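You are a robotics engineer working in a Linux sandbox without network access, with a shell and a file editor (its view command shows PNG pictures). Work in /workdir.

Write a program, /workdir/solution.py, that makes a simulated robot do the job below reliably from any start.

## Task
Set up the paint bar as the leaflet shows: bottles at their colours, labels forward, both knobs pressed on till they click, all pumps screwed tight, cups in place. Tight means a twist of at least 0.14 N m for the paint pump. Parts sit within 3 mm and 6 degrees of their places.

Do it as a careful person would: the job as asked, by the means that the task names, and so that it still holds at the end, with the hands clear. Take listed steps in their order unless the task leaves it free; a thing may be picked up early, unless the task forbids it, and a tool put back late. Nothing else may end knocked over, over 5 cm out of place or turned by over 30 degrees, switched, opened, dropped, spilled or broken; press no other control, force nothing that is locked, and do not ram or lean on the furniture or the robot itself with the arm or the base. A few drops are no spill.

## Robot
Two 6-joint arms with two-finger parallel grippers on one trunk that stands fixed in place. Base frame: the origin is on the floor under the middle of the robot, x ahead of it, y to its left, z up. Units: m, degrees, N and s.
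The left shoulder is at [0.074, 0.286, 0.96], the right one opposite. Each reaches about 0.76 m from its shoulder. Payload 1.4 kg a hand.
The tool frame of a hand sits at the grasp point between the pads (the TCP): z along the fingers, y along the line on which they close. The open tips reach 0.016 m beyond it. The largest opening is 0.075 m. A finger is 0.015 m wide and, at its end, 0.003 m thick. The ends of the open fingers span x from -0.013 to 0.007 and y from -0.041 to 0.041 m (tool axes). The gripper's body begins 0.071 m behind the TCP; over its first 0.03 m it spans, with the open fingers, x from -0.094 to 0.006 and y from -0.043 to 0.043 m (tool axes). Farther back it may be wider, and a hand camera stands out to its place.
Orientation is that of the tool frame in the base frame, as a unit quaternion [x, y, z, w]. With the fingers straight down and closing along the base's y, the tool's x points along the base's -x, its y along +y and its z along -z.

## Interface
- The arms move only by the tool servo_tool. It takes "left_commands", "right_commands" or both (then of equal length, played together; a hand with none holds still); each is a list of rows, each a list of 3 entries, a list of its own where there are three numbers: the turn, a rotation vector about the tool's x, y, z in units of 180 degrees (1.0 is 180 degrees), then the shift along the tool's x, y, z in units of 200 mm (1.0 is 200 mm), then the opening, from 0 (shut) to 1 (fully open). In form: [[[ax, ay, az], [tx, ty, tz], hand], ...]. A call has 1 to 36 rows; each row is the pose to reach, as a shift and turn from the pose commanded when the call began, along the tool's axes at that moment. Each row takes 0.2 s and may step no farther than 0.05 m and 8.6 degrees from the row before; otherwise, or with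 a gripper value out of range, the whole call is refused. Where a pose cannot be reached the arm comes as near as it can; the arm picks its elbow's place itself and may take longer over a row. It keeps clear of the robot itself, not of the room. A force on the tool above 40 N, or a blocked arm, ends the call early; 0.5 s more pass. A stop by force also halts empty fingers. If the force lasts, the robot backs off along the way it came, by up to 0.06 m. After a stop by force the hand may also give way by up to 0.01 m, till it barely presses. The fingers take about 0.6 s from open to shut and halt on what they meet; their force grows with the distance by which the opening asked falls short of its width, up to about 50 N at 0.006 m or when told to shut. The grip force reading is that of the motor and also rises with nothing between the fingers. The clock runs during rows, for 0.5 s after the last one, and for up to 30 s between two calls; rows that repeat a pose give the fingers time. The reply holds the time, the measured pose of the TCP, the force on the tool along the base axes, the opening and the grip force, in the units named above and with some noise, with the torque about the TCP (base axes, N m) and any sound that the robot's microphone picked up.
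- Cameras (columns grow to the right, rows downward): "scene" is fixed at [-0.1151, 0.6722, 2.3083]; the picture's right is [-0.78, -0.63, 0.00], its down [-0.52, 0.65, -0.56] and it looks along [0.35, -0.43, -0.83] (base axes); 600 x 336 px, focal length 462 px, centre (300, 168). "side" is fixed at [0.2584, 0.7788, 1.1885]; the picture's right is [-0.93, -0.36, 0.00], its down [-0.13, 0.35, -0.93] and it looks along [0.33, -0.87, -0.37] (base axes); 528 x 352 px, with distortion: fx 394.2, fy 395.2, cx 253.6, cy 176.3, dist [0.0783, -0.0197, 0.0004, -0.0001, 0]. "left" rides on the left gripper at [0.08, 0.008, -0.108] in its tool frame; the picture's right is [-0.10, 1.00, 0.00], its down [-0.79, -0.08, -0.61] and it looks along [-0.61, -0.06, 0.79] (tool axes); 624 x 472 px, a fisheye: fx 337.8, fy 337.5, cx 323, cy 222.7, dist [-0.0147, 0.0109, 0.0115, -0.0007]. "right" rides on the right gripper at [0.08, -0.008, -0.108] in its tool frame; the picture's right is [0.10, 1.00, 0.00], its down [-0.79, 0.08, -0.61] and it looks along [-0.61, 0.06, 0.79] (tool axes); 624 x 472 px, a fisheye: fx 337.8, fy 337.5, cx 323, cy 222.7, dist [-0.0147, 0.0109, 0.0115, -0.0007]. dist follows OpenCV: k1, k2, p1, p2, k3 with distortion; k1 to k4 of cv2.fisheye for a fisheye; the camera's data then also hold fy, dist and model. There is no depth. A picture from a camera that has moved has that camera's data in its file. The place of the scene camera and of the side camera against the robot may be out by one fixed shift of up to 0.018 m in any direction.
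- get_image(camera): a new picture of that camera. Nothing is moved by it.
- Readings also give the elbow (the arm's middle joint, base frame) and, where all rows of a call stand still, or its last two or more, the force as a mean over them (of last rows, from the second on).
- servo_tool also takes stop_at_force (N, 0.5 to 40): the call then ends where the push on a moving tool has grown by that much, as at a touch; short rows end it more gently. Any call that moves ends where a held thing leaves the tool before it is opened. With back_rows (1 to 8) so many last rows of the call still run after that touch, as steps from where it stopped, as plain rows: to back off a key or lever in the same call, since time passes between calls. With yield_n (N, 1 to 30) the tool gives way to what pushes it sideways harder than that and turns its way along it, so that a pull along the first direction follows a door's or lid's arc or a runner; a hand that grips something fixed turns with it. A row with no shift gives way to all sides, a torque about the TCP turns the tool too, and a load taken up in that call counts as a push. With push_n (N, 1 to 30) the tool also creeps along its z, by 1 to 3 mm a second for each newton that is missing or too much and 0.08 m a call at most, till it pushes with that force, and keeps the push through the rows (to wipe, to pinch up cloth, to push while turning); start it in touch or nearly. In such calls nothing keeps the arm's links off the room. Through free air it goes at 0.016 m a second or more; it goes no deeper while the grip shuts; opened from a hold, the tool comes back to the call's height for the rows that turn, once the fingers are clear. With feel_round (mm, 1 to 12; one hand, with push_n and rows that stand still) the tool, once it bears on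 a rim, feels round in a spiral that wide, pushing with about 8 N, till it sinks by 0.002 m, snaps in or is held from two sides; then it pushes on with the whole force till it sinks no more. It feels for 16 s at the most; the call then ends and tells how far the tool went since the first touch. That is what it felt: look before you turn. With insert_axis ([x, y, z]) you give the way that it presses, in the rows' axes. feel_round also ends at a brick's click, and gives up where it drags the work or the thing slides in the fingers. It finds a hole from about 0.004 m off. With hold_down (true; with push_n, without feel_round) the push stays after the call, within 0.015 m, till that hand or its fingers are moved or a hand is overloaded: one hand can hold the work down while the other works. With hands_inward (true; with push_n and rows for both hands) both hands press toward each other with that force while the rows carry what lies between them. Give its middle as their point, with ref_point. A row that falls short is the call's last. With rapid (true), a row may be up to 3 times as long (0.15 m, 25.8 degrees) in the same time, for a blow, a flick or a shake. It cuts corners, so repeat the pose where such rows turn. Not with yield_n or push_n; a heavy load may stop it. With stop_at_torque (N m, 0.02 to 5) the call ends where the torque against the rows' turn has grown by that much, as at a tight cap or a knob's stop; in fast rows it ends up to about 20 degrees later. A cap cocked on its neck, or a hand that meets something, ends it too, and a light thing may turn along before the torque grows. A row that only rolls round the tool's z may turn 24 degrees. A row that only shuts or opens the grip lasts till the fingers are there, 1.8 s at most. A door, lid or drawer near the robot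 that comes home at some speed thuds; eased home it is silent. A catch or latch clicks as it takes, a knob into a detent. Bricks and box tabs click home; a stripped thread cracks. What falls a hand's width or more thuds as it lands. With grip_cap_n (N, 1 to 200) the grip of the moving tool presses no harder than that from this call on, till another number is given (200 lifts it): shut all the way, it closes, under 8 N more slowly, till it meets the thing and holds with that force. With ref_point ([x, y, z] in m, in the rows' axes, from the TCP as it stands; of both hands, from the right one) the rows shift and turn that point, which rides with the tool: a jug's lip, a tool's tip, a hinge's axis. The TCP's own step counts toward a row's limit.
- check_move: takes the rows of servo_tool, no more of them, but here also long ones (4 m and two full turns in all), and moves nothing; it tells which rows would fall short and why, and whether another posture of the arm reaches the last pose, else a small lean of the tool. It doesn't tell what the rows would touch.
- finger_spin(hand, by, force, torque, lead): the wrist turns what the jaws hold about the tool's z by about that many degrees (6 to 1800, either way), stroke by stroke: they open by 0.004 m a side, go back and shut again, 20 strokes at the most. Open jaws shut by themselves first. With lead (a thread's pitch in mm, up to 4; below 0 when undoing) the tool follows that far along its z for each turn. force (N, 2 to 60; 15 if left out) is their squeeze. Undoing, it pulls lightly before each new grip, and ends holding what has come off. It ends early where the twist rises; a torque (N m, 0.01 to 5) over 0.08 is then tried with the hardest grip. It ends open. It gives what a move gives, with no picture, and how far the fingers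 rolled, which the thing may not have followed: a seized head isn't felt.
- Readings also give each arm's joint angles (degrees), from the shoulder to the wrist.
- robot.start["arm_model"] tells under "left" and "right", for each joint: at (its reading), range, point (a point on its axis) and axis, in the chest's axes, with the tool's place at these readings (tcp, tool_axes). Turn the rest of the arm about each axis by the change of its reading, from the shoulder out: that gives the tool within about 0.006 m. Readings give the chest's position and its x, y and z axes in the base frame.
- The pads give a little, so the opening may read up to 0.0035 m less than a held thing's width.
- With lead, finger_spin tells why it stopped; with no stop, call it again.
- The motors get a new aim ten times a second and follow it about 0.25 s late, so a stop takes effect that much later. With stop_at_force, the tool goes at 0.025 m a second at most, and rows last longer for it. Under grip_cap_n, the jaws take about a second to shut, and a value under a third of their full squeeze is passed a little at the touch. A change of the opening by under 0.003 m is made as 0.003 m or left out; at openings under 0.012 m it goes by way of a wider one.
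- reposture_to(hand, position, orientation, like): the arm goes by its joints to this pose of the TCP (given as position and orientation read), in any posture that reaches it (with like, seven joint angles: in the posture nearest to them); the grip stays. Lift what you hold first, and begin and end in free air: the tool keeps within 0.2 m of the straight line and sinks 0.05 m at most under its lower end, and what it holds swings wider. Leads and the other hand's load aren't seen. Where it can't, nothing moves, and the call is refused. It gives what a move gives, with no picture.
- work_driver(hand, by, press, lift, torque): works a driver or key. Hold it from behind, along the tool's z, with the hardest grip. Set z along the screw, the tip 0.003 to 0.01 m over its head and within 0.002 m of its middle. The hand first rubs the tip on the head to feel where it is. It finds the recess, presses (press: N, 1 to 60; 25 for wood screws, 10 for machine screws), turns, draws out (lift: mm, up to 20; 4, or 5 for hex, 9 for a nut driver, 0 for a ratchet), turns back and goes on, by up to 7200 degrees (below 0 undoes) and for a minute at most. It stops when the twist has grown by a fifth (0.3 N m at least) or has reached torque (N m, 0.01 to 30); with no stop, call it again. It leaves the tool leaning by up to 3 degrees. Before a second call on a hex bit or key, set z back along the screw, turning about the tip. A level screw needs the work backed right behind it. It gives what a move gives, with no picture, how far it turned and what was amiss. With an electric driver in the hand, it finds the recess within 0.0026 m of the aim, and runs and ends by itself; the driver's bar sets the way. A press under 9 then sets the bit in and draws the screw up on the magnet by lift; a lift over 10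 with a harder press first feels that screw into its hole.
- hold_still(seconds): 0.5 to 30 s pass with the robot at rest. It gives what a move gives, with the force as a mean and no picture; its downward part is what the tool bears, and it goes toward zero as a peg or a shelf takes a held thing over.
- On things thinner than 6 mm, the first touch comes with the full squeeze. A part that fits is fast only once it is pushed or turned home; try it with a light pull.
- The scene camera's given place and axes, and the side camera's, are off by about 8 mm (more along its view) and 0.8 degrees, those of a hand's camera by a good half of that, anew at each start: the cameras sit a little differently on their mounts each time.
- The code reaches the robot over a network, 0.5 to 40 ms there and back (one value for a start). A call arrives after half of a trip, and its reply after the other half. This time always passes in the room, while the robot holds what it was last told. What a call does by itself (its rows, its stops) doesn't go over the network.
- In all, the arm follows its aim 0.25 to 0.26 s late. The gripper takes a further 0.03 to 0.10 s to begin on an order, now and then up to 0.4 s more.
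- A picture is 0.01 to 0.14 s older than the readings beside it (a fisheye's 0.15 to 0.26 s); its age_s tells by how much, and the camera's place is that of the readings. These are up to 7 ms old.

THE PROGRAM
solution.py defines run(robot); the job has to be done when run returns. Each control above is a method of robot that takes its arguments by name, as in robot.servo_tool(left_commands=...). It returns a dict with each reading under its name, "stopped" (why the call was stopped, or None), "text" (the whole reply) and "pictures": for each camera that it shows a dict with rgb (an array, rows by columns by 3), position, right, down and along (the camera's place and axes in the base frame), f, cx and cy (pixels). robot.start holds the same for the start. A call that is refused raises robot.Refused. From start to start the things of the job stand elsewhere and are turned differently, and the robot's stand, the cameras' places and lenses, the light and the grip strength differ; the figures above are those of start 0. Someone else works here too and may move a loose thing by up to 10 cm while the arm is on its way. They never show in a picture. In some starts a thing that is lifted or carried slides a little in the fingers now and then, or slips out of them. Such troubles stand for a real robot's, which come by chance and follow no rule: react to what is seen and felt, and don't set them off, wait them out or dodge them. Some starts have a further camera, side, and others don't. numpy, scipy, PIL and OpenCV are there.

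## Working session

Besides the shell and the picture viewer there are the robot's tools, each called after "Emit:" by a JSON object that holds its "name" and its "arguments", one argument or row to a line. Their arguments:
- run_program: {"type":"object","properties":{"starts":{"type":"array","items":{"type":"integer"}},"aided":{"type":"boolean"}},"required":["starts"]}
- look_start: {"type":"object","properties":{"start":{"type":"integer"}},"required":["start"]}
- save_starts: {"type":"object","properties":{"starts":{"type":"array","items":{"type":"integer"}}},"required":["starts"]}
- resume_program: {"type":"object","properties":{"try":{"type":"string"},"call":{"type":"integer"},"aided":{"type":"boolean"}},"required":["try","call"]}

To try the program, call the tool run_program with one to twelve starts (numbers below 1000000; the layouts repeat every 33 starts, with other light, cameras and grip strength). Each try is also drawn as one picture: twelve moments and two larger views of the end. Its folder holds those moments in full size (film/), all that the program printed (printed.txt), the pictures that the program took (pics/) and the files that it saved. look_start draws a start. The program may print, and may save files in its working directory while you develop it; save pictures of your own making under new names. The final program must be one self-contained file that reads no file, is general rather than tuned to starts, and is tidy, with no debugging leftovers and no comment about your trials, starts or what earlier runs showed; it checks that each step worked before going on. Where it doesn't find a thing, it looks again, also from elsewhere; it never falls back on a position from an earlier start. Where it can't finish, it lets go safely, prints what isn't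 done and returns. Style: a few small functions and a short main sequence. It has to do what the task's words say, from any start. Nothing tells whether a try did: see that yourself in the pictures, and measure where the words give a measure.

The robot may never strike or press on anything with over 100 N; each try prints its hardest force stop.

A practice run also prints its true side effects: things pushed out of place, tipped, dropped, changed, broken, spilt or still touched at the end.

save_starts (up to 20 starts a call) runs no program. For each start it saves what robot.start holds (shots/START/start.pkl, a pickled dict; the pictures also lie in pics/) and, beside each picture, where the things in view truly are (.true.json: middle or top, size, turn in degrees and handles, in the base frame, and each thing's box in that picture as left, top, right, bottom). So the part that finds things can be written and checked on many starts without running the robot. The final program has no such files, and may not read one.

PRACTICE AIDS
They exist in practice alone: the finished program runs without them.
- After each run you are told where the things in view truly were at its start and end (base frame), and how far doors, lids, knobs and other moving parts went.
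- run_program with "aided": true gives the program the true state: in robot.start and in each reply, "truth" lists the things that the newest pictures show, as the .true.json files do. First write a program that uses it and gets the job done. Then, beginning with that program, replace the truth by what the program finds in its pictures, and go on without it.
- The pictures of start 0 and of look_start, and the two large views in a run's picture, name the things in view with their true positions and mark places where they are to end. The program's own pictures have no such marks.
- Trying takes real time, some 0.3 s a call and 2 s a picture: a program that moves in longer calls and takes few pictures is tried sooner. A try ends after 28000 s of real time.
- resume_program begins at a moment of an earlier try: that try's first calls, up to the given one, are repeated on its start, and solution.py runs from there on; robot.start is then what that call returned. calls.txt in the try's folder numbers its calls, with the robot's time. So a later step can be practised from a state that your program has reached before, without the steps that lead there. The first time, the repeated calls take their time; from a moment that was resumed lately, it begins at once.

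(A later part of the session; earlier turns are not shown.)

```bash
cd /workdir; cat src/55_arm.py src/60_world.py
```

```text
# ---------------------------------------------------------------- driving an arm

WIDEST = 0.075
BACK_OFF = at(z=-0.04)


class Trouble(Exception):
    """A step went wrong; it may be tried again."""


class NoWay(Trouble):
    """A move was not begun."""


def read_tool(reply, side):
    return pose(Rotation.from_quat(reply[side + "_orientation"]).as_matrix(), reply[side + "_position"])


def read_camera(picture):
    return pose(np.transpose([picture["right"], picture["down"], picture["along"]]), picture["position"])


# The joints are springs (N m per radian) with friction: each trails its order by a slack that builds up over a short way.
# The shoulder's slack grows with the weight on it.
STIFFNESS = np.array([80, 80, 75, 10.5, 10, 10])
SLACK, SLACK_GAIN = rad([0.24, 0.2, 0.45, 0.42, 0.32, 0.34]), rad([0, 0.045, 0, 0, 0, 0])
SLACK_WAY = rad([0.25, 0.08, 0.07, 0.11, 0.19, 0.15])


def trail(slack, move, most):
    full = most * np.sign(move)
    return full + (slack - full) * np.exp(-abs(move) / SLACK_WAY)


class Arm:
    """Poses are true poses in the room; q are joint angles as the arm reads them.
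    The order last given is q plus the slack, the flex under the load's weight and the press, and a trim."""

    def __init__(self, robot, belief, side):
        self.robot, self.side, self.opening, self.tables, self.heard = robot, side, WIDEST, [], []
        self.load, self.hold = None, None
        reading = read_tool(robot.start, side)
        self.mount = inv(reading) @ read_camera(robot.start["pictures"][side])
        self.joints = Joints(belief, side, inverse(side, reading))
        self.camera = Frame(belief, self.joints, self.mount, spread(0.3, 4))
        self.order, self.slack, self.trim = self.joints.q, np.zeros(6), np.zeros(6)
        self.read(robot.start)

    @property
    def pose(self):
        return self.joints.pose

    def read(self, reply):
        self.reply, self.width = reply, reply[self.side + "_width"]
        self.force = np.array(reply.get(self.side + "_mean force", reply[self.side + "_contact_force"]))
        self.joints.stand_at(inverse(self.side, read_tool(reply, self.side)))
        self.heard.append(str(reply.get("heard")))

    def balls(self, q=None, width=None):
        q, width = self.joints.q if q is None else q, self.width if width is None else width
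        centres, radii = arm_balls(self.side, q + self.joints.bias, width)
        return apply(self.joints.foot, centres), radii

    def flex(self, qs, push=None, spot=None):
        """How far the orders must lead the joints to bear the load, and to push with a force at a spot of the tool."""
        axes, points, tools = chain(self.side, qs)
        middle = apply(self.load.local, self.load.shape.centre) if self.load else np.zeros(3)
        forces = [(middle, UP * self.load.kind.weight if self.load else 0 * UP), (middle if spot is None else spot, 0 * UP if push is None else push)]
        return sum(np.cross(axes, apply(tools, where)[..., None, :] - points) @ force for where, force in forces) / STIFFNESS

    def most_slack(self, q):
        return SLACK + SLACK_GAIN * abs(weight_torques(self.side, q))

    def twist(self, point):
        """The torque on the hand about an upright axis through a point."""
        return self.reply[self.side + "_ft_torque"][2] + np.cross(self.pose[:3, 3] - point, self.force)[2]

    def play(self, orders, **options):
        """Runs one row for each order."""
        steps = inv(forward(self.side, self.order)) @ forward(self.side, orders)
        rows = [[(rotvec(step) / np.pi).tolist(), (step[:3, 3] / 0.2).tolist(), self.opening / WIDEST] for step in steps]
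        try:
            self.read(self.robot.servo_tool(**{self.side + "_commands": rows}, **options))
        except self.robot.Refused as refusal:
            raise Trouble(f"a move was refused ({refusal})") from None
        self.order = orders[-1]
        if self.reply["stopped"]:
            self.take_stop(self.reply["stopped"])

    def take_stop(self, reason):
        """A stop sets the order to the place reached. It is harmless if the arm only lagged at the end of a long reach."""
        q, aim = self.joints.q, self.order - self.slack - self.trim - self.flex(self.order)
        sag = self.flex(q) * ("left the tool" not in reason)
        self.slack, self.trim = -np.clip(sag, -self.most_slack(q), self.most_slack(q)), np.zeros(6)
        self.order = q + sag + self.slack
        if "blocked" not in reason or norm(gap(*forward(self.side, [q, aim]))[3:]) > 0.05 or norm(self.force) > 12:
            raise Trouble(f"the {self.side} arm was {reason}")

    def pause(self, rows=1, **options):
        self.play([self.order] * rows, **options)

    def reaches(self, qs):
        return self.joints.room(qs) > min(-rad(1.5), self.joints.room(self.joints.q) - 0.01)

    def follow(self, path, pace=0.04, push=None, spot=None):
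        """Goes along a dense path, at most the pace (m) a row, starting and stopping gently.
        With a push (N) it is in touch with something; else it goes through free air."""
        if not self.reaches(path).all():
            raise Trouble(f"the {self.side} arm cannot reach")
        while len(path):
            slacks, most = [self.slack], self.most_slack(path[-1])
            for move in np.diff(np.r_[[self.joints.q], path], axis=0):
                slacks.append(trail(slacks[-1], move, most))
            orders = np.r_[[self.order], path + slacks[1:] + self.flex(path, push, spot) + self.trim]
            steps = gap(*forward(self.side, [orders[:-1], orders[1:]]))
            way = np.r_[0, np.cumsum(np.maximum(norm(steps[:, :3], axis=1) / min(rad(8), 4 * pace), norm(steps[:, 3:], axis=1) / pace) + 1e-9)]
            end = max(np.searchsorted(way, 22, "right") - 1, 1)
            time = np.linspace(0, 1, min(int(1.3 * way[end]) + 2, 35))[1:]
            marks = way[end] * (time - 0.3 * np.sin(2 * np.pi * time) / (2 * np.pi))
            self.slack = slacks[end]
            rows = np.transpose([np.interp(np.r_[0, marks, way[end]], way, joint) for joint in orders.T])
            self.play(rows[1:])
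            if push is None and not self.reply["stopped"]:
                self.review(rows, path[end - 1])
            path = path[end:]

    def review(self, rows, aim):
        """After rows meant for free air: goes back along them if the arm has met something, else learns from them."""
        weight, q = self.load.kind.weight if self.load else 0.0, self.joints.q
        resisted = (norm(self.force + UP * weight) - weight / 2) * (norm(gap(*forward(self.side, [q, aim]))[3:]) > 0.004)
        if resisted > 7:
            self.play(rows[max(norm(rows - q, axis=1).argmin() - 2, 0):][::-1])
            raise Trouble(f"the {self.side} arm has met something")
        if resisted < 4.5:
            self.learn(aim - q, self.most_slack(q))

    def learn(self, short, most):
        """Puts down what a move fell short by to slack, then to trim, and the rest to a misjudged order."""
        slack = np.clip(self.slack + 0.77 * short, -most, most)
        trim, bound = self.trim + short + self.slack - slack, most + 0.4 * abs(self.flex(self.joints.q))
        self.slack, self.trim = slack, np.clip(trim, -bound, bound)
        self.order = self.order + self.trim - trim

    def line(self, T):
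        """The path on which the tool goes straight to a pose."""
        step = gap(self.pose, T)
        return self.joints.solve(between(self.pose, T, np.linspace(0, 1, int(100 * norm(step[3:]) + 30 * norm(step[:3])) + 2)[1:]))

    def glide(self, T, pace=0.02, push=None, spot=None):
        self.follow(self.line(T), pace, push, spot)

    def back_off(self):
        """Draws the hand back along its fingers, as far as the joints allow."""
        path = self.line(self.pose @ BACK_OFF)
        self.follow(path[np.logical_and.accumulate(self.reaches(path))], 0.02)

    def miss(self, aim, point=(0, 0, 0)):
        """How far this point of the tool is from where the pose puts it; the height matters less."""
        return norm((apply(aim, point) - apply(self.pose, point)) * (1, 1, 0.55)) + 0.02 * norm(gap(self.pose, aim)[:3])

    def settle(self, aim, within, tries, point=(0, 0, 0)):
        for _ in range(tries):
            if self.miss(aim, point) > within:
                self.glide(aim)

    def grip(self, opening, force=200):
        self.opening = np.clip(opening, 0, WIDEST)
        self.pause(grip_cap_n=force)

    def snap(self, picture=None):
        """A view of the hand's camera."""
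        if picture is None:
            self.pause()
            picture = self.robot.get_image(camera=self.side)["pictures"][self.side]
            self.joints.stand_at(inverse(self.side, read_camera(picture) @ inv(self.mount)))
        view = View(picture, self.width, self.camera.local)
        if len(self.tables) < 9:
            self.tables.append(table_colour(view.rgb))
        view.arm, view.q, view.lag, view.camera = self, self.joints.q, self.joints.lag, self.camera.pose
        view.table = np.median(self.tables, 0)
        return view


# ---------------------------------------------------------------- the world as the robot knows it

class Thing(Frame):
    def __init__(self, belief, name, T, cov):
        super().__init__(belief, None, T, cov)
        self.name, self.kind, self.shape = name, KINDS[name], KINDS[name].shape
        self.signs, self.missed, self.lost = np.zeros(len(SIGNS[name][0]) if name in SIGNS else 1), False, False
        self.fast = False

    @property
    def middle(self):
        return apply(self.pose, self.shape.centre)

    def play(self, slip):
        """The doubt that comes of a slip by so many millimetres: any way in a hand, else on its floor."""
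        turn = slip * min(0.04 / norm(self.shape.half), 1.0)
        if isinstance(self.parent, Joints) or self.name in ("knob", "pump") or self.name in PARTS and lean(self.pose) > 0.5:
            return spread(turn, slip)
        return spread(turn * np.array([0.1, 0.1, 1]), slip * np.array([1, 1, 0.1]))

    def proved_by(self, found):
        """Less proof is asked of a thing that is felt between the fingers."""
        proof = self.kind.proof * (0.8 if isinstance(self.parent, Joints) else 1)
        return found.count and found.support > proof + 0.5 / np.sqrt(found.count)

    def read_signs(self, view, others):
        """Gathers signs of which way round it lies."""
        if self.name in SIGNS:
            ways, signs = SIGNS[self.name]
            self.signs = self.signs + signs(view, self.pose @ ways, others)

    @property
    def doubtful_faces(self):
        """While it is not clear which way round it lies: the sides from which that can be seen."""
        if self.name not in SIGNS:
            return np.zeros((0, 3))
        likely = SIGNS[self.name][0][self.signs > self.signs.max() - 0.5]
        return (self.pose @ likely)[:, :3, :3] @ FACES[self.name] if np.ptp(likely, axis=0).max() > 0.9 else np.zeros((0, 3))

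    def trust(self, most):
        """Lets the signs gathered so far count this much at most."""
        self.signs = self.signs * most / max(self.signs.max(), most)

    def orient(self):
        """Takes the likeliest way round."""
        if best := np.argmax(self.signs):
            self.local, self.signs = self.local @ SIGNS[self.name][0][best], np.roll(self.signs, -best)


class World:
    def __init__(self, robot):
        self.belief, self.known, self.edge, self.rng = Belief(), [], 0.2, np.random.default_rng(0)
        self.base, self.surveys, self.setbacks, self.leads = None, 0, 0, []
        self.arms = [Arm(robot, self.belief, side) for side in SIDES]
        for arm in self.arms:
            self.gauge_fingers(arm.snap(robot.start["pictures"][arm.side]))

    @property
    def things(self):
        """The things whose places are known."""
        return [each for each in self.known if not each.lost and not (each.parent and each.parent is self.base and self.base.lost)]

    def riders(self, name):
        """The shapes that go along with a thing of this kind, and their poses on it."""
        return [(each.shape, each.local) for each in self.known if name == "base" and each.parent and each.parent is self.base]

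    def named(self, *names):
        return [thing for thing in self.things if thing.name in names]

    def other(self, arm):
        return self.arms[arm is self.arms[0]]

    def solids(self, *without):
        """Shapes and poses of the things and arms."""
        return [(each.shape, each.pose) for each in self.things if each not in without] + [
            (Balls(*arm.balls()), np.eye(4)) for arm in self.arms if arm not in without]

    def obstacles(self, *without):
        """While a tall thing may stand anywhere, the table counts as being as high as that."""
        top = TABLE if len(self.named("base", *COLOURS)) == 5 else 0.9
        return self.solids(*without) + [(TRUNK, np.eye(4)), (TABLE_TOP, at(self.edge, 0, top))]

    def floor(self, points):
        """The height of the tray or table under the points."""
        trays = [(abs(apply(inv(tray.pose), points)[..., :2]) < TRAY.half[:2]).all(-1) for tray in self.named("left tray", "right tray")]
        return np.where(np.any(trays, 0), TRAY_TOP, TABLE)

    def snap(self, arm):
        view = arm.snap()
        view.screens = self.solids(arm, *self.things)
        return view

    def gauge_fingers(self, view):
        """Learns from a view where the fingers are against the camera."""
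        arm = view.arm
        view.camera, free, view.free = arm.camera.pose, view.free, np.ones_like(view.free)
        slope = arm.joints.slope(arm.pose[:3, 3]) - arm.camera.slope(arm.pose[:3, 3])
        doubt = self.belief.doubt(slope) + spread(0.05, 0.2)
        self.belief.absorb(slope, doubt, fit(view, Fingers(arm.width), arm.pose, doubt))
        view.free = free

    def match(self, view, thing, slips=(0,)):
        """Fits a thing to a view, and corrects all that is believed if it is there.
        With slips, it is tried whether it fits better for having moved by about so many millimetres."""
        eye = view.arm.camera
        view.camera = eye.pose
        slope = thing.slope(thing.pose[:3, 3]) - eye.slope(thing.pose[:3, 3])
        depth = np.r_[0, 0, 0, thing.middle - eye.pose[:3, 3]] * 0.00025 / np.median(thing.shape.half)
        doubt = self.belief.doubt(slope) + spread(0.04, 0.15) + np.outer(depth, depth)
        others = view.screens + self.solids(thing, *self.arms)
        fits = [fit(view, thing.shape, thing.pose, doubt + thing.play(slip), others) for slip in slips]
        best = np.argmax([each.support - (0.04 + 0.4 / np.sqrt(each.count + 1)) * rank for rank, each in enumerate(fits)])
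        if thing.proved_by(fits[best]):
            self.belief.loosen(thing, thing.play(slips[best]))
            self.belief.absorb(slope, doubt + thing.play(slips[best]), fits[best])
            view.camera = eye.pose
            thing.read_signs(view, others)
        return fits[best]

    def ground(self, thing):
        """Takes it that a thing which seems to sink into the floor, or to float just over it, rests on it."""
        for _ in range(2):
            points = apply(thing.pose, thing.shape.skin)
            heights = points[:, 2] - self.floor(points)
            if heights.min() < 0.002:
                slope, weights = thing.slope(points[heights.argmin()]), np.eye(6)[5] / 0.0005 ** 2
                self.belief.absorb(slope, self.belief.doubt(slope), Fit(None, np.diag(weights), -weights * heights.min(), 1, 1))

    def look(self, arm, *things):
        """Takes a picture and fits these things to it, then the other parts near by. Gives those that it proves."""
        view, near = self.snap(arm), arm.camera.pose[:3, 3]
        others = [each for each in self.named(*PARTS) if each not in things and norm(each.middle - near) < (0.3 if each.parent else 0.4)]
        proved = []
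        for thing in (*things, *others):
            found = self.match(view, thing, (0,) if thing not in things else (0, 2) if thing.parent is self.base else (0, 3, 10))
            if thing.proved_by(found):
                proved.append(thing)
            if found.count > 25:
                thing.missed = found.support < 0.6 * thing.kind.proof
        return proved

    def recall(self, views, things=()):
        """Goes through earlier views again, with what has been learnt since. Gives the fits."""
        fits = []
        for view in views:
            joints = view.arm.joints
            now = joints.q, joints.lag
            joints.stand_at(view.q, view.lag)
            fits += [self.match(view, thing, (0, 3)) for thing in things]
            view.camera, eye = view.arm.camera.pose, view.arm.camera.pose[:3, 3]
            view.doubt = self.belief.doubt(view.arm.camera.slope(eye) - sum(base.slope(eye) for base in self.named("base")))
            joints.stand_at(*now)
        return fits

    def best_views(self, views, shape, T, others, count):
        """The views that show most of a shape, nearness counted in."""
        points = apply(T, shape.skin[::1 + len(shape.skin) // 24])
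        worths = [view.sees(points, view.screens + others).mean() / norm(view.camera[:3, 3] - points.mean(0)) ** 2 for view in views]
        return [views[k] for k in np.argsort(worths)[:-count - 1:-1] if worths[k] > 1]

    def weigh(self, views, name, T):
        """Refines a hunch in the views that show it best. Gives the evidence for it, its pose and doubt."""
        kind, others, evidence = KINDS[name], self.solids(*self.arms), 0.0
        shift, turn = 6 + 60 * norm(kind.shape.half), 3 + 0.2 / norm(kind.shape.half)
        if name in COLOURS:
            T = shifted(T, UP * (self.floor(T[:3, 3]) - apply(T, kind.shape.skin)[:, 2].min()))
        trial = Thing(Belief(), name, T, spread((kind.lean, kind.lean, turn), (shift, shift, min(4, 2 * kind.lean + 0.2))))
        for rank, view in enumerate(self.best_views(views, kind.shape, T, others, 4)):
            lever = np.eye(6)
            lever[3:, :3] = np.cross(np.eye(3), T[:3, 3] - view.camera[:3, 3]).T
            doubt = trial.belief.cov + lever @ view.doubt @ lever.T + spread(0.1, 0.5)
            riders = [(shape, trial.pose @ local) for shape, local in self.riders(name)]
            found = fit(view, kind.shape, trial.pose, doubt, view.screens + others + riders)
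            if trial.proved_by(found):
                trial.belief.absorb(np.eye(6), doubt, found)
            evidence += (found.support - kind.proof) * np.sqrt(found.count)
            if rank and evidence < 0:
                break
        return evidence, trial.pose, trial.belief.cov

    def search(self, views, name, area):
        """Adds the things of a kind that the views show within the area (x0, x1, y0, y1) and that are not known yet.
        If one is still missing, the best guesses are kept as leads."""
        kind, known = KINDS[name], -1
        groups = kind.rests + kind.fallen * any(each.lost for each in self.known if each.name == name)
        while known < (known := len(self.named(name))) < kind.number:
            spots = np.stack(grid(np.arange(*area[:2], 0.005), np.arange(*area[2:], 0.005)), 1)
            for twin in self.named(name):
                spots = spots[norm(spots - twin.pose[:2, 3], axis=1) > 0.022]
            guesses = [T for rests in groups for T in hunches(views, kind, rests, spots, 3 + 2 * (kind.number - known), self.riders(name))]
            verdicts = [self.weigh(views, name, T) for T in guesses if self.vacant(kind.shape, T, 0.008)]
            verdicts = sorted((each for each in verdicts if self.vacant(kind.shape, each[1], 0.004)), key=lambda each: -each[0])
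            for evidence, T, cov in verdicts:
                if len(self.named(name)) < kind.number and evidence > max(1.5, 0.7 * verdicts[0][0]) and self.vacant(kind.shape, T, 0.004):
                    self.adopt(views, name, T, 4 * cov)
            if known == len(self.named(name)) and name in PARTS:
                self.leads += [apply(T, kind.shape.skin) for _, T, _ in verdicts[:2]]

    def adopt(self, views, name, T, cov):
        """Believes in a new thing, or in a lost one at its new place."""
        if not any(each.lost for each in self.known if each.name == name):
            self.known.append(Thing(self.belief, name, T, cov))
            self.known[-1].lost = True
        thing = next(each for each in self.known if each.name == name and each.lost)
        thing.put(None, T, cov)
        thing.signs, thing.missed, thing.lost = 0 * thing.signs, False, False
        self.base = self.base or thing
        self.recall(self.best_views(views, thing.shape, T, self.solids(thing, *self.arms), 7), [thing])
        thing.orient()
        if name in PARTS:
            self.ground(thing)
        thing.lost = not self.vacant(thing.shape, thing.pose, 0.006, thing)

    def verify(self, views, thing):
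        """Gives a thing up for lost if views that should show it do not."""
        fits = self.recall(self.best_views(views, thing.shape, thing.pose, self.solids(thing, *self.arms), 4), [thing])
        thing.missed = False
        thing.lost = sum(each.count for each in fits) > 40 and sum((each.support - 0.8 * thing.kind.proof) * each.count for each in fits) < 0

    def vacant(self, shape, T, depth, itself=None):
        """Whether a shape would stand free of the known things, but for this depth."""
        cores = apply(T, np.array([np.r_[s.middle, (s.z0 + s.z1) / 2] for s in shape.solids]))
        points = np.r_[apply(T, shape.skin), cores]
        return all(thing.shape.distance(apply(inv(thing.pose), points)).min() > -depth
                   for thing in self.things if "tray" not in thing.name and thing.name != "rack" and itself not in (thing, thing.parent or thing))

    def find_all(self, views):
        """Checks what is known against a survey's views, and seeks what is missing.
        The base comes first, for it tells where the cameras truly were."""
        self.leads = []
        for view in views:
            view.table = np.median(view.arm.tables, 0)
        self.recall(views)
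        central = sorted(views, key=lambda view: norm(view.pixels(np.array([0.5, 0.0, TABLE])) - (320, 100)))
        for thing in self.named("base"):
            self.verify(views, thing)
        for view in central:
            self.search([view], "base", (0.25, 0.8, -0.4, 0.5))
        if not self.named("base"):
            raise Trouble("the base is not to be seen")
        self.recall(central, [self.base])
        self.recall(views)
        for thing in self.named(*PARTS):
            if not thing.parent:
                self.verify(views, thing)
        if not self.surveys:
            xs = np.arange(0.1, 0.5, 0.004)
            shares = agreement(views, np.stack(grid(xs, np.linspace(-0.5, 0.5, 60), [TABLE]), 1), PAINT["table"]).reshape(len(xs), -1).mean(1)
            self.edge = xs[np.argmax(shares > shares.max() / 2)]
        for name, kind in KINDS.items():
            if len(self.named(name)) < kind.number:
                self.recall(views)
                sides = (-0.7, 0.7) if self.surveys and name in PARTS else kind.sides
                self.search(views, name, (self.edge, 0.85, *self.base.pose[1, 3] + np.array(sides)))
        self.surveys += 1
```

```bash
cd /workdir; cat src/75_looking.py src/90_main.py src/68_seats.py src/25_kinds.py src/40_belief.py
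```

```text
# ---------------------------------------------------------------- getting about and looking

# Postures from which the hands' cameras survey the table: azimuth, reach, height, tilt, roll. The last is for rest.
SURVEY = ((10, 0.27, 1.03, 14, -10), (-20, 0.27, 1.03, 14, 10), (-50, 0.27, 1.03, 14, -35), (-50, 0.4, 1.04, 25, -10),
          (-20, 0.4, 1.04, 25, -35), (10, 0.4, 1.04, 25, 25), (40, 0.4, 1.04, 25, 55), (40, 0.27, 1.03, 14, 20))


def posture(arm, azimuth, reach, height, tilt, roll):
    azimuth, roll = SIDES[arm.side] * rad([azimuth, roll])
    p = shoulder(arm.side) * (1, 1, 0) + (reach * np.cos(azimuth), reach * np.sin(azimuth), height)
    return inverse(arm.side, tool_pose(p, azimuth, rad(tilt), roll))


def travel(world, arm, goal):
    if abs(goal - arm.joints.q).max() < 0.02:
        return
    legs = Router(world, arm, goal).route()
    if legs is None:
        raise NoWay(f"the {arm.side} arm finds no free way")
    for leg in legs:
        arm.follow(leg)


def park(world, *arms):
    for arm in arms:
        if not arm.load:
            travel(world, arm, posture(arm, *SURVEY[-1]))


def set_fingers(world, arm, opening):
    """Opens or shuts the empty fingers, away from anything that they might touch."""
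    if abs(opening - arm.opening) > 0.001:
        widths = np.linspace(arm.width, opening, 5)
        if clearance(world.obstacles(arm), *arm.balls(np.tile(arm.joints.q, (5, 1)), widths)).min() < 0.01:
            park(world, arm)
        arm.grip(opening)


def tour(world, arm):
    """Views of the table from the survey's postures, each time somewhat others."""
    set_fingers(world, arm, WIDEST)
    views = []
    for stop in SURVEY:
        varied = posture(arm, *stop + world.rng.uniform((-12, -0.02, -0.04, 0, -25), (12, 0.08, 0, 9, 25)))
        usual = not world.base or arm.joints.room(varied) < 0.05 or clearance(world.obstacles(arm), *arm.balls(varied)).min() < 0.02
        if go_to_any(world, arm, [posture(arm, *stop)] if usual else [varied, posture(arm, *stop)]):
            views.append(world.snap(arm))
    park(world, arm)
    return views


def survey(world):
    """Looks the table over and finds the things that are not known. Where one is missing, it looks at the likeliest places from close by."""
    free = [arm for arm in world.arms if not arm.load]
    park(world, *free)
    views = [view for arm in world.arms for view in (tour(world, arm) if arm in free else [world.snap(arm)])]
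    world.find_all(views)
    for _ in range(3):
        if not world.leads:
            return
        for points in world.leads[:4]:
            arm = free[-1] if points[0, 1] < 0 else free[0]
            side = unit(world.rng.normal(size=3) * 0.3 - UP)
            go_to_see(world, arm, points, world.solids(*world.arms), lambda sights, distances: 6 * distances - 2 * sights @ side)
            views.append(world.snap(arm))
            park(world, arm)
        world.find_all(views)


def go_to_any(world, arm, qs):
    """Goes to the first of the postures that it finds a way to. Tells whether it did."""
    for q in qs:
        try:
            travel(world, arm, q)
            return True
        except NoWay:
            continue
    return False


def go_to_see(world, arm, points, solids, liking, other_qs=()):
    go_to_any(world, arm, viewpoints(world, arm, points, solids, liking, other_qs)[:3])


def examine(world, thing):
    """Looks at a thing from close by, from further sides while it is not clear which way round it lies."""
    arm = world.arms[int(thing.middle[1] < 0)]
    park(world, world.other(arm))
    earlier = np.zeros((1, 3))
    for _ in range(4):
        faces = thing.doubtful_faces

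        def liking(sights, distances):
            return 6 * distances + np.maximum(sights @ earlier.T - 0.6, 0).max(1) * 5 + (3 * (sights @ faces.T).min(1) if len(faces) else 0)

        go_to_see(world, arm, apply(thing.pose, thing.shape.skin), world.solids(thing, *world.arms), liking)
        proved = thing in world.look(arm, thing)
        thing.orient()
        earlier = np.r_[earlier, [unit(thing.middle - arm.camera.pose[:3, 3])]]
        if proved and not len(thing.doubtful_faces):
            return


def watch(world, arm, points, tools, earlier):
    """Brings the other arm's camera to where it sees these points across the first one's line of sight and
    across the earlier ones, and leaves the first arm room for these poses."""
    watcher, eyes = world.other(arm), np.array([arm.camera.pose[:3, 3], *earlier])
    taken = unit((points.mean(0) - eyes) * (1, 1, 0.3))

    def liking(sights, distances):
        return 5 * distances + abs(sights @ taken.T) @ np.r_[0.8, np.full(len(earlier), 2)] + 3 * abs(sights[:, 2] + 0.7)

    set_fingers(world, watcher, WIDEST)
    go_to_see(world, watcher, points, world.solids(watcher, arm.load, world.base), liking, arm.joints.solve(tools))
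    return watcher.camera.pose[:3, 3]


# ---------------------------------------------------------------- when something has gone wrong

def draw_clear(world, arm):
    """Raises the load straight up till it is free of the other things."""
    thing = arm.load
    raised = shifted(thing.pose, np.outer(np.arange(0, 0.13, 0.01), UP))
    free = clearance(world.solids(thing, *world.arms), apply(raised, thing.shape.skin)).min(1) > 0.005
    arm.glide(raised[free.argmax()] @ inv(thing.local), 0.01)


def take_stock(world):
    """Makes sure of what the hands hold, and looks the table over anew."""
    for arm in world.arms:
        if thing := arm.load:
            world.look(arm, thing)
            if arm.width < 0.002:
                thing.lost = True
                let_go(arm, WIDEST / 2)
            else:
                draw_clear(world, arm)
        elif clearance(world.obstacles(arm), *arm.balls()).min() < 0.003:
            arm.back_off()
    survey(world)


def persist(world, step, *arguments):
    """Does a step. After a setback it takes stock and tries again. Tells whether it was done."""
    for world.setbacks in range(9):
        try:
            if world.setbacks:
                take_stock(world)
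            step(world, *arguments)
            return True
        except Trouble as trouble:
            print("Setback:", trouble)
    return False


# ---------------------------------------------------------------- the job

def is_done(world, seat):
    thing = occupant(world, seat)
    return bool(thing) and (thing.fast or seat.name not in FASTEN)


def install(world, seat):
    if not any(thing.parent is world.base for thing in world.things):
        place_base(world)
    if not occupant(world, seat):
        insert(world, fetch(world, seat), seat)
    if not is_done(world, seat):
        FASTEN[seat.name](world, occupant(world, seat))


def run(robot):
    world = World(robot)
    if persist(world, survey):
        for seat in SEATS:
            if not persist(world, install, seat):
                break
    persist(world, free_hands)
    undone = [seat.name for seat in SEATS if not is_done(world, seat)]
    print("Not done: " + ", ".join(undone) if undone else "The paint bar is set up.")
# Where each thing belongs on the base: its poses there, and the mouths that it passes on its way in, the highest
# first. For each: how far over its place the thing is then, the point that enters first (from the thing's origin, in
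# the base's axes), and the play. A square thing is hooked in by a corner, and drawn aside with a force (N).
Seat = namedtuple("Seat", "name poses mouths draw", defaults=[0.0])
Mouth = namedtuple("Mouth", "rim foot play", defaults=[0.0015])
STATION_XS, POST_XS, BACK_Y, FRONT_Y = (np.array(mm) / 1e3 for mm in (STATIONS, POSTS, BACK_ROW, FRONT_ROW))
SEATS = (
    *[Seat(colour, at([x], BACK_Y, 0.008), [Mouth(0.016, (0.024, -0.024, 0))], 1.0) for colour, x in zip(COLOURS, STATION_XS)],
    Seat("plate", at(0, BACK_Y, 0.1175) @ turns(2), [Mouth(0.0335, (0, 0, 0))]),
    *[Seat("knob", at(x, BACK_Y, 0.1415) @ turns(36), [Mouth(0.024, (0, 0, -0.0145))]) for x in POST_XS],
    *[Seat("pump", at(x, BACK_Y, 0.1447) @ turns(36), [Mouth(0.107, (0, 0, -0.1075), 0.004), Mouth(0.0085, (0, 0, -0.009))]) for x in STATION_XS],
    Seat("rail", at(0, FRONT_Y, 0.018) @ turns(2), [Mouth(0.006, (0.13, -0.023, 0))], 2.5),
    *[Seat("cup", at(x, FRONT_Y, 0.023) @ turns(12), [Mouth(0.011, (0, 0, 0))]) for x in STATION_XS[::-1]],
)
PARTS = {seat.name for seat in SEATS}


def turns(count, span=360):
    return at(yaw=rad(span) * np.arange(count) / count)


def lying(z, lean=90):
    return pose(rot(1, rad(lean)), (0, 0, z))


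# A kind of thing: how many there are, groups of poses in which it may rest (but for x and y), a point that
# shows a telling paint, how many places to try, the edge support that proves it, how far it may lean
# (degrees), how far to the left of the base it is laid out, its weight (N), and how it may lie after a fall.
Kind = namedtuple("Kind", "shape number rests key seeds proof lean sides weight fallen", defaults=[0.0, []])
TABLE, TRAY_TOP = 0.74, 0.746
STANDING = at(z=0.743)
LEFT, RIGHT, MIDDLE = (0.0, 0.62), (-0.62, -0.08), (-0.25, 0.25)
KINDS = {
    "base": Kind(BASE, 1, [turns(72) @ at(z=TABLE)], ((33, -59, 24), "red"), 250, 0.4, 0.05, MIDDLE, 6.0),
    "left tray": Kind(TRAY, 1, [turns(1) @ at(z=TABLE)], ((0, 0, 6), "tray"), 2000, 0.2, 0.05, (0.15, 0.5)),
    "right tray": Kind(TRAY, 1, [turns(1) @ at(z=TABLE)], ((0, 0, 6), "tray"), 2000, 0.2, 0.05, (-0.5, -0.15)),
    "rack": Kind(RACK, 1, [turns(36, 180) @ at(z=TRAY_TOP)], ((0, 0, 105), "wood"), 1200, 0.33, 0.2, RIGHT),
    **{colour: Kind(BOTTLES[colour], 1, [turns(6, 90) @ STANDING], ((0, 0, 80), colour), 1500 if colour == "white" else 200, 0.3, 0.5, LEFT,
                    2.7, [turns(24) @ lying(0.767)]) for colour in COLOURS[::-1]},
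    "plate": Kind(PLATE, 1, [turns(36, 180) @ at(z=0.753)], ((0, 0, 8), "wood"), 1500, 0.35, 1, RIGHT, 0.5),
    "rail": Kind(RAIL, 1, [turns(36, 180) @ STANDING], ((0, 0, 16), "slate"), 900, 0.35, 1.5, (-0.15, 0.6), 1.0),
    "leaflet": Kind(LEAFLET, 1, [turns(1) @ lying(TABLE, -65)], ((10, 0, 0), "white"), 2000, 0.2, 4, MIDDLE),
    "cup": Kind(CUP, 4, [turns(1) @ STANDING], ((0, 0, 20), "cup"), 3000, 0.4, 3, LEFT,
                0.0, [turns(12) @ lying(0.758, 82), turns(1) @ lying(0.775, 180)]),
    "knob": Kind(KNOB, 2, [turns(9, 180) @ lying(0.754), turns(1) @ at(z=0.76)], ((0, 0, 0), "teal"), 150, 0.5, 2, RIGHT),
    "pump": Kind(PUMP, 4, [turns(36) @ lying(0.76), turns(1) @ at(z=0.86), turns(6) @ lying(0.856, 15)], ((0, 0, 0), "black"), 500, 0.33, 5, RIGHT, 0.25),
}


# ---------------------------------------------------------------- what the robot believes

def spread(turn, shift):
    """The covariance of a nudge from its spreads in degrees and millimetres."""
    return np.diag(np.r_[rad(turn) * np.ones(3), np.array(shift) * np.ones(3) / 1e3]) ** 2


class Belief:
    """A Kalman filter over the errors of the joints, the cameras' mounts and the things' poses."""

    def __init__(self):
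        self.cov, self.frames = np.zeros((0, 0)), []

    def enrol(self, frame, cov):
        frame.block = slice(len(self.cov), len(self.cov) + len(cov))
        self.cov = np.pad(self.cov, (0, len(cov)))
        self.frames.append(frame)
        self.loosen(frame, cov)

    def loosen(self, frame, cov, keep=1.0):
        """Adds doubt about a frame, and keeps the given share of its old error."""
        self.cov[frame.block] *= np.reshape(keep, (-1, 1))
        self.cov[:, frame.block] *= keep
        self.cov[frame.block, frame.block] += cov

    def doubt(self, slope):
        return slope @ self.cov @ slope.T

    def absorb(self, slope, doubt, found):
        gain = self.cov @ slope.T @ np.linalg.inv(np.eye(6) + found.information @ doubt)
        steps = gain @ found.pull
        self.cov -= gain @ found.information @ slope @ self.cov
        self.cov = (self.cov + self.cov.T) / 2
        for frame in self.frames:
            frame.correct(steps[frame.block])


class Frame:
    """Something that rides on its parent, or stands in the room, at a pose that is not known exactly."""

    def __init__(self, belief, parent, local, cov):
        self.belief, self.parent, self.local = belief, parent, local
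        belief.enrol(self, cov)

    @property
    def pose(self):
        return self.parent.pose @ self.local if self.parent else self.local

    def correct(self, step):
        self.local = nudged(self.local, step)

    def slope(self, point):
        """How the errors nudge a frame that rides on this one at the point."""
        slope = self.parent.slope(point) if self.parent else np.zeros((6, len(self.belief.cov)))
        R = self.parent.pose[:3, :3] if self.parent else np.eye(3)
        slope[:, self.block] += np.block([[R, 0 * R], [np.cross(R.T, point - self.pose[:3, 3]).T, R]])
        return slope

    def put(self, parent, T, cov):
        """Starts afresh at a pose in the room, with a doubt in the room's axes."""
        self.parent, self.local = parent, inv(parent.pose) @ T if parent else T
        R = np.kron(np.eye(2), parent.pose[:3, :3] if parent else np.eye(3))
        self.belief.loosen(self, R.T @ cov @ R, keep=0.0)


class Joints:
    """Where an arm truly is: its stand and its joints' zeros are off, it sags, it has slack, and its turret has play."""

    ZERO, SAG = rad([0.3, 0.5, 0.5, 2.8, 1.8, 2.8]), rad([0, 0.06, 0.15, 0.4, 0.4, 0.1])
    SLACK, PLAY = rad(0.12), rad(0.14)

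    def __init__(self, belief, side, q):
        self.belief, self.side, self.q, self.lag, self.errors = belief, side, q, 0.0, np.zeros(18)
        self.stand = Frame(belief, None, at(*shoulder(side)), spread(0.5, (6, 4, 3)))
        belief.enrol(self, np.diag(np.r_[self.ZERO, self.SAG, np.full(6, self.SLACK)]) ** 2)
        self.correct(0)

    def basis(self, q):
        return np.c_[np.eye(6), np.diag(weight_torques(self.side, q)), np.eye(6)]

    def correct(self, step):
        self.errors += step
        self.mix, self.foot = self.basis(self.q), self.stand.pose @ at(*-shoulder(self.side))
        self.bias = self.mix @ self.errors - self.lag * np.eye(6)[0]
        self.pose = self.place(self.q)

    def place(self, q):
        """The tool's true pose at these readings."""
        return self.foot @ forward(self.side, q + self.bias)

    def solve(self, T):
        """The readings at which the tool truly has this pose."""
        return inverse(self.side, inv(self.foot) @ T) - self.bias

    def room(self, q):
        """How far the readings are from the joints' ends, which come sooner where a joint's zero is off."""
        shift = 1.5 * self.bias
        return np.minimum(q + np.minimum(shift, 0) - JOINT_MIN, JOINT_MAX - q - np.maximum(shift, 0)).min(-1)

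    def slope(self, point):
        slope = self.stand.slope(point)
        slope[:, self.block] = jacobian(self.side, self.q + self.bias, apply(inv(self.foot), point)) @ self.mix
        return slope

    def lag_at(self, q):
        return np.clip(self.lag + q[0] - self.q[0], -self.PLAY, self.PLAY)

    def stand_at(self, q, lag=None):
        """Takes a new reading; the farther the arm has moved, the less is left of its old slack."""
        keep = np.exp(-norm(q - self.q) / 1.5 - min(norm(q - self.q), 0.02))
        shares = np.r_[np.ones(12), np.full(6, keep)]
        self.belief.loosen(self, np.diag((1 - shares ** 2) * self.SLACK ** 2), shares)
        self.q, self.lag = q, self.lag_at(q) if lag is None else lag
        self.correct((shares - 1) * self.errors)
```

```bash
cd /workdir; cat w/t63.py; echo ------; cat w/t62.py; echo ------; cat w/rs.py; echo ------; cat w/e3.py; echo -----; cat w/dry.py; ls runs/021_start2{1,6,8,9}/ck_* runs/021_start30/ck_*| grep -i trouble
```

```text
from rs import *
import time
def fam():
    A=np.arange(0,360,7.5)
    F={}
    for z,w in ((0,33),(30,21),(-22,12),(17,9),(-55,6),(-78,6),(-100,6)):
        for depth in (1.5,4):
            for m in (9,15):
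                F[z,w,depth,m]=usable(PUMP,grips((0,0,z),depth,w,w+m,A,np.arange(20,161,10),best=90,final=False,skews=(-26,-13,0,13,26) if w==6 else (-10,0,10)))
    return F
F=fam()
for run,st,tag in ((21,28,'trouble1108'),(21,29,'pump9'),(20,20,'pump9'),(20,12,'pump9'),(18,6,None),(21,26,'trouble1770')):
    if tag is None: continue
    W=fresh(run,st,tag); W.setbacks=0; arm=W.arms[1]
    t=arm.load or [p for p in W.named('pump') if not p.parent][0]
    if arm.load: continue
    print(st,t.pose[:3,3].round(3),t.pose[:3,2].round(2),'old best %.1f'%taking_costs(W,arm,t,GRIPS['pump']).min())
    out=[]
    for k,g in F.items():
        if not len(g): continue
        r=rate(W,arm,t,t.pose[None],as_taken(g),0.01)[0]; i=r.argmin()
        if np.isfinite(r[i]): T=t.pose@as_taken(g)['pose'][i]; out.append((r[i],k,'n<4: %d'%(r<4).sum(),'tilt %.0f'%deg(np.arccos(-T[2,2])),'skew %.0f'%deg(g['skew'][i]),deg(arm.joints.solve(T)).round()))
    for o in sorted(out,key=lambda o:o[0])[:6]: print('   %.1f'%o[0],*o[1:])
------
from rs import *
W=fresh(21,21,'trouble77'); b=W.base
print('edge',W.edge,'base',b.pose[:3,3],deg(heading(b.pose)),'goal',base_goal(W)[:3,3])
for t in W.things: print(t.name,t.middle.round(3),end='; ')
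print()
for arm in W.arms:
    g=GRIPS['base']; tools=b.pose@g['pose']; qs=arm.joints.solve(tools)
    print(arm.side,'room',deg(arm.joints.room(qs)).round()); print(' rate',rate(W,arm,b,b.pose[None],g,CARRY)[0].round(1))
    print(' bias',deg(arm.joints.bias))
    way=base_way(b.pose,base_goal(W),wrap(heading(base_goal(W))-heading(b.pose)))
    r=rate(W,arm,b,way,g,0.01,np.inf); print(r[:4].round(1))
print(apply(g['pose'],np.zeros(3)).round(3)[::8])
------
# rebuild the views of the survey that follows a checkpoint
from vis import *
import glob,json
def views_after(W,run,st,a,b):
    V=[]
    fs=sorted(glob.glob(f'/workdir/runs/{int(run):03d}_start{st}/pics/*.png'),key=lambda s:int(s.split('/')[-1].split('_')[0]))
    for f in fs:
        n,side=f.split('/')[-1][:-4].split('_')
        if not a<int(n)<=b or side not in SIDES: continue
        p=json.load(open(f[:-3]+'json')); p['rgb']=cv2.imread(f)[...,::-1]; arm=W.arms[side=='right']; q0=arm.joints.q
        arm.joints.stand_at(inverse(side,read_camera(p)@inv(arm.mount))); arm.width=WIDEST; v=arm.snap(p); v.screens=[(Balls(*W.other(arm).balls(posture(W.other(arm),*SURVEY[-1]))),np.eye(4))]; v.n=int(n); V.append(v)
    return V
def fresh(run,st,tag):
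    W=ck(run,st,tag)
    for t in W.known: t.kind=KINDS[t.name]; t.shape=t.kind.shape
    return W
if __name__=='__main__':
    W=fresh(18,6,'trouble1826'); V=views_after(W,18,6,1826,1879); print([v.n for v in V]); W.recall(V,[W.base]); W.recall(V)
    print(W.base.pose[:3,3],[ (t.name,t.pose[:3,3]) for t in W.named('rack','right tray')])
    kind=KINDS['pump']; spots=np.stack(grid(np.arange(W.edge,0.85,0.005),np.arange(-0.77,0.6,0.005)),1)
    for tw in W.named('pump'): spots=spots[norm(spots-tw.pose[:2,3],axis=1)>0.022]
    for rests in kind.rests:
        for T in hunches(V,kind,rests,spots,5):
            e,T2,_=W.weigh(V,'pump',T); print(T[:3,3],T[:3,2],'%.1f'%e,W.vacant(PUMP,T,0.008))
------
_take = take
def take(world, plan, thing):
    note('take', thing.name, plan.arm.side, 'cost %.1f tilt %.0f w %.0f' % (plan.cost, deg(np.arccos(-(thing.pose @ plan.grip['pose'])[2, 2])), 1e3 * plan.grip['width']), 'signs', thing.signs[:4]); _take(world, plan, thing); note('width %.1f' % (1e3 * plan.arm.width), true_of(world, thing))
_print = print
def print(*a, **k):
    if a and a[0] == 'Setback:':
        _print('\nSETBACK', SPY.n, str(a[1])[:110], end=' '); note('SETBACK', a[1], '|', ' < '.join(f.name for f in traceback.extract_tb(a[1].__traceback__)[:0:-1])); save(WORLD, f'trouble{SPY.n}', False)
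    else: _print(*a, **k)
_survey = survey
def survey(world):
    _survey(world); m = [(n, k.number - len(world.named(n))) for n, k in KINDS.items() if len(world.named(n)) < k.number]; note('missing', m)
    if m: print('missing', m, end=' ')
def run(robot):
    global WORLD
    WORLD = world = begin(robot); ok = True
    if not world.things:
        ok = persist(world, survey); save(world, 'survey')
    for k, seat in enumerate(SEATS):
        if is_done(world, seat): continue
        if not ok or not (ok := persist(world, install, seat)): break
        note('done', true_of(world, occupant(world, seat))); save(world, f'{seat.name}{k}')
    persist(world, free_hands); save(world, 'end')
    print('\nundone', [seat.name for seat in SEATS if not is_done(world, seat)], 'cpu %.0f' % time.process_time())
-----
# kinematic dry run, no pictures
from t12 import *
import vis
class Dry:
    Refused=KeyboardInterrupt
    def __init__(s,W): s.W=W; s.t=0; s.n=0; s.st={a.side:[forward(a.side,a.joints.q),a.width] for a in W.arms}; s.width=None; s.twist=0
    def reply(s):
        r={'stopped':None}
        for k,(T,w) in s.st.items(): r.update({k+'_position':T[:3,3],k+'_orientation':Rotation.from_matrix(T[:3,:3]).as_quat(),k+'_width':w,k+'_contact_force':[0,0,0],k+'_ft_torque':[0,0,s.twist],k+'_grasp_force':0,'heard':'snap'})
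        return r
    def servo_tool(s,**k):
        for side in SIDES:
            if rows:=k.get(side+'_commands'):
                assert len(rows)<=36; P=np.array([np.eye(4)]+[pose(Rotation.from_rotvec(np.pi*np.array(r[0])).as_matrix(),0.2*np.array(r[1])) for r in rows]); g=gap(P[:-1],P[1:])
                assert norm(g[:,:3],axis=1).max()<rad(8.6) and norm(g[:,3:],axis=1).max()<0.05,(deg(norm(g[:,:3],axis=1).max()),norm(g[:,3:],axis=1).max())
                s.st[side]=[s.st[side][0]@P[-1],rows[-1][2]*WIDEST or s.width]; s.t+=0.5+0.2*len(rows); s.n+=1
        return s.reply()
vis.STIFFNESS=vis.STIFFNESS*1e3; vis.SLACK=vis.SLACK*1e-3; vis.SLACK_GAIN=vis.SLACK_GAIN*0; vis.true_of=lambda *a:0; vis.note=lambda *a:0
HOOK=[]
def dry(st):
    W=get(st)[0] if isinstance(st,int) else ck(*st); R=Dry(W)
    W.setbacks=0
    for a in W.arms: a.heard=[]; a.robot=R; a.order,a.slack,a.trim=a.joints.q,np.zeros(6),np.zeros(6)
    for t in W.things: t.kind=KINDS[t.name]; t.shape=t.kind.shape; t.missed=False; t.fast=False
    def look(arm,*things):
        R.t+=0.7
        for t in things:
            if t.name in FACES: t.signs=np.eye(len(t.signs))[0]*2
        return list(things)
    W.look=look; return W,R
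_reach=reach_for
def reach_for(world,plan,thing):
    plan.arm.robot.width=plan.grip['width']; OUT.append('%s:%s%.1f/t%d/w%d'%(thing.name[:2],plan.arm.side[0],plan.cost,deg(np.arccos(-(thing.pose@plan.grip['pose'])[2,2])),1e3*plan.grip['width'])); _reach(world,plan,thing)
vis.reach_for=reach_for; OUT=[]
_turn=turn_once
def turn_once(world,pump):
    z=pump.local[2,3]; _turn(world,pump); OUT[-1]='(%s%d)'%(OUT[-1][3],round((z-pump.local[2,3])/PITCH*360)); pump.fast=pump.local[2,3]<0.1447-0.0058
vis.turn_once=turn_once
if __name__=='__main__':
    for st in sys.argv[1:]:
        W,R=dry(int(st) if st.isdigit() else st.split(':')); t=time.time(); OUT.clear()
        for seat in SEATS:
            try:
                if not is_done(W,seat): install(W,seat)
            except Trouble as e:
                OUT.append(str(e).upper()); import traceback; OUT.append('<'.join(f.name for f in traceback.extract_tb(e.__traceback__)[:0:-1])); l,W.look=W.look,None; rb=[a.robot for a in W.arms]; [setattr(a,'robot',None) for a in W.arms]; pickle.dump(W,open(f'/tmp/dry{len(OUT)}.pkl','wb')) if 0 else None; W.look=l; [setattr(a,'robot',R) for a in W.arms]
                if HOOK: HOOK[0](W,e)
                for a in W.arms:
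                    if a.load: a.load.put(W.base,W.base.pose@seat.poses[0],spread(1,1))
                    a.load=None; a.joints.stand_at(posture(a,*SURVEY[-1])); a.order=a.joints.q; R.st[a.side][0]=forward(a.side,a.order)
        print(st,' '.join(OUT),'| sim %.0f s, %d calls, cpu %.0f'%(R.t,R.n,time.time()-t),flush=True)
runs/021_start21/ck_trouble127.pkl
runs/021_start21/ck_trouble177.pkl
runs/021_start21/ck_trouble227.pkl
runs/021_start21/ck_trouble277.pkl
runs/021_start21/ck_trouble327.pkl
runs/021_start21/ck_trouble377.pkl
runs/021_start21/ck_trouble427.pkl
runs/021_start21/ck_trouble477.pkl
runs/021_start21/ck_trouble77.pkl
runs/021_start26/ck_trouble1080.pkl
runs/021_start26/ck_trouble1157.pkl
runs/021_start26/ck_trouble1231.pkl
runs/021_start26/ck_trouble1305.pkl
runs/021_start26/ck_trouble1379.pkl
runs/021_start26/ck_trouble1454.pkl
runs/021_start26/ck_trouble1529.pkl
runs/021_start26/ck_trouble1603.pkl
runs/021_start26/ck_trouble1679.pkl
runs/021_start26/ck_trouble1770.pkl
runs/021_start28/ck_trouble1108.pkl
runs/021_start28/ck_trouble1165.pkl
runs/021_start28/ck_trouble1221.pkl
runs/021_start28/ck_trouble1277.pkl
runs/021_start28/ck_trouble1333.pkl
runs/021_start28/ck_trouble1389.pkl
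runs/021_start28/ck_trouble1445.pkl
runs/021_start28/ck_trouble1501.pkl
runs/021_start28/ck_trouble1557.pkl
runs/021_start28/ck_trouble204.pkl
runs/021_start29/ck_trouble1138.pkl
runs/021_start29/ck_trouble1168.pkl
runs/021_start29/ck_trouble1198.pkl
runs/021_start29/ck_trouble1228.pkl
runs/021_start29/ck_trouble1258.pkl
runs/021_start29/ck_trouble1288.pkl
runs/021_start29/ck_trouble1318.pkl
runs/021_start29/ck_trouble1348.pkl
runs/021_start29/ck_trouble1378.pkl
runs/021_start29/ck_trouble1408.pkl
runs/021_start29/ck_trouble1438.pkl
runs/021_start29/ck_trouble97.pkl
runs/021_start30/ck_trouble1567.pkl
runs/021_start30/ck_trouble1598.pkl
runs/021_start30/ck_trouble1628.pkl
runs/021_start30/ck_trouble1659.pkl
runs/021_start30/ck_trouble1689.pkl
runs/021_start30/ck_trouble1720.pkl
runs/021_start30/ck_trouble1751.pkl
runs/021_start30/ck_trouble1782.pkl
runs/021_start30/ck_trouble1812.pkl
runs/021_start30/ck_trouble1842.pkl
runs/021_start30/ck_trouble1872.pkl
runs/021_start30/ck_trouble1903.pkl
runs/021_start30/ck_trouble1934.pkl
runs/021_start30/ck_trouble1964.pkl
runs/021_start30/ck_trouble1994.pkl
runs/021_start30/ck_trouble2024.pkl
runs/021_start30/ck_trouble2054.pkl
runs/021_start30/ck_trouble465.pkl
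```

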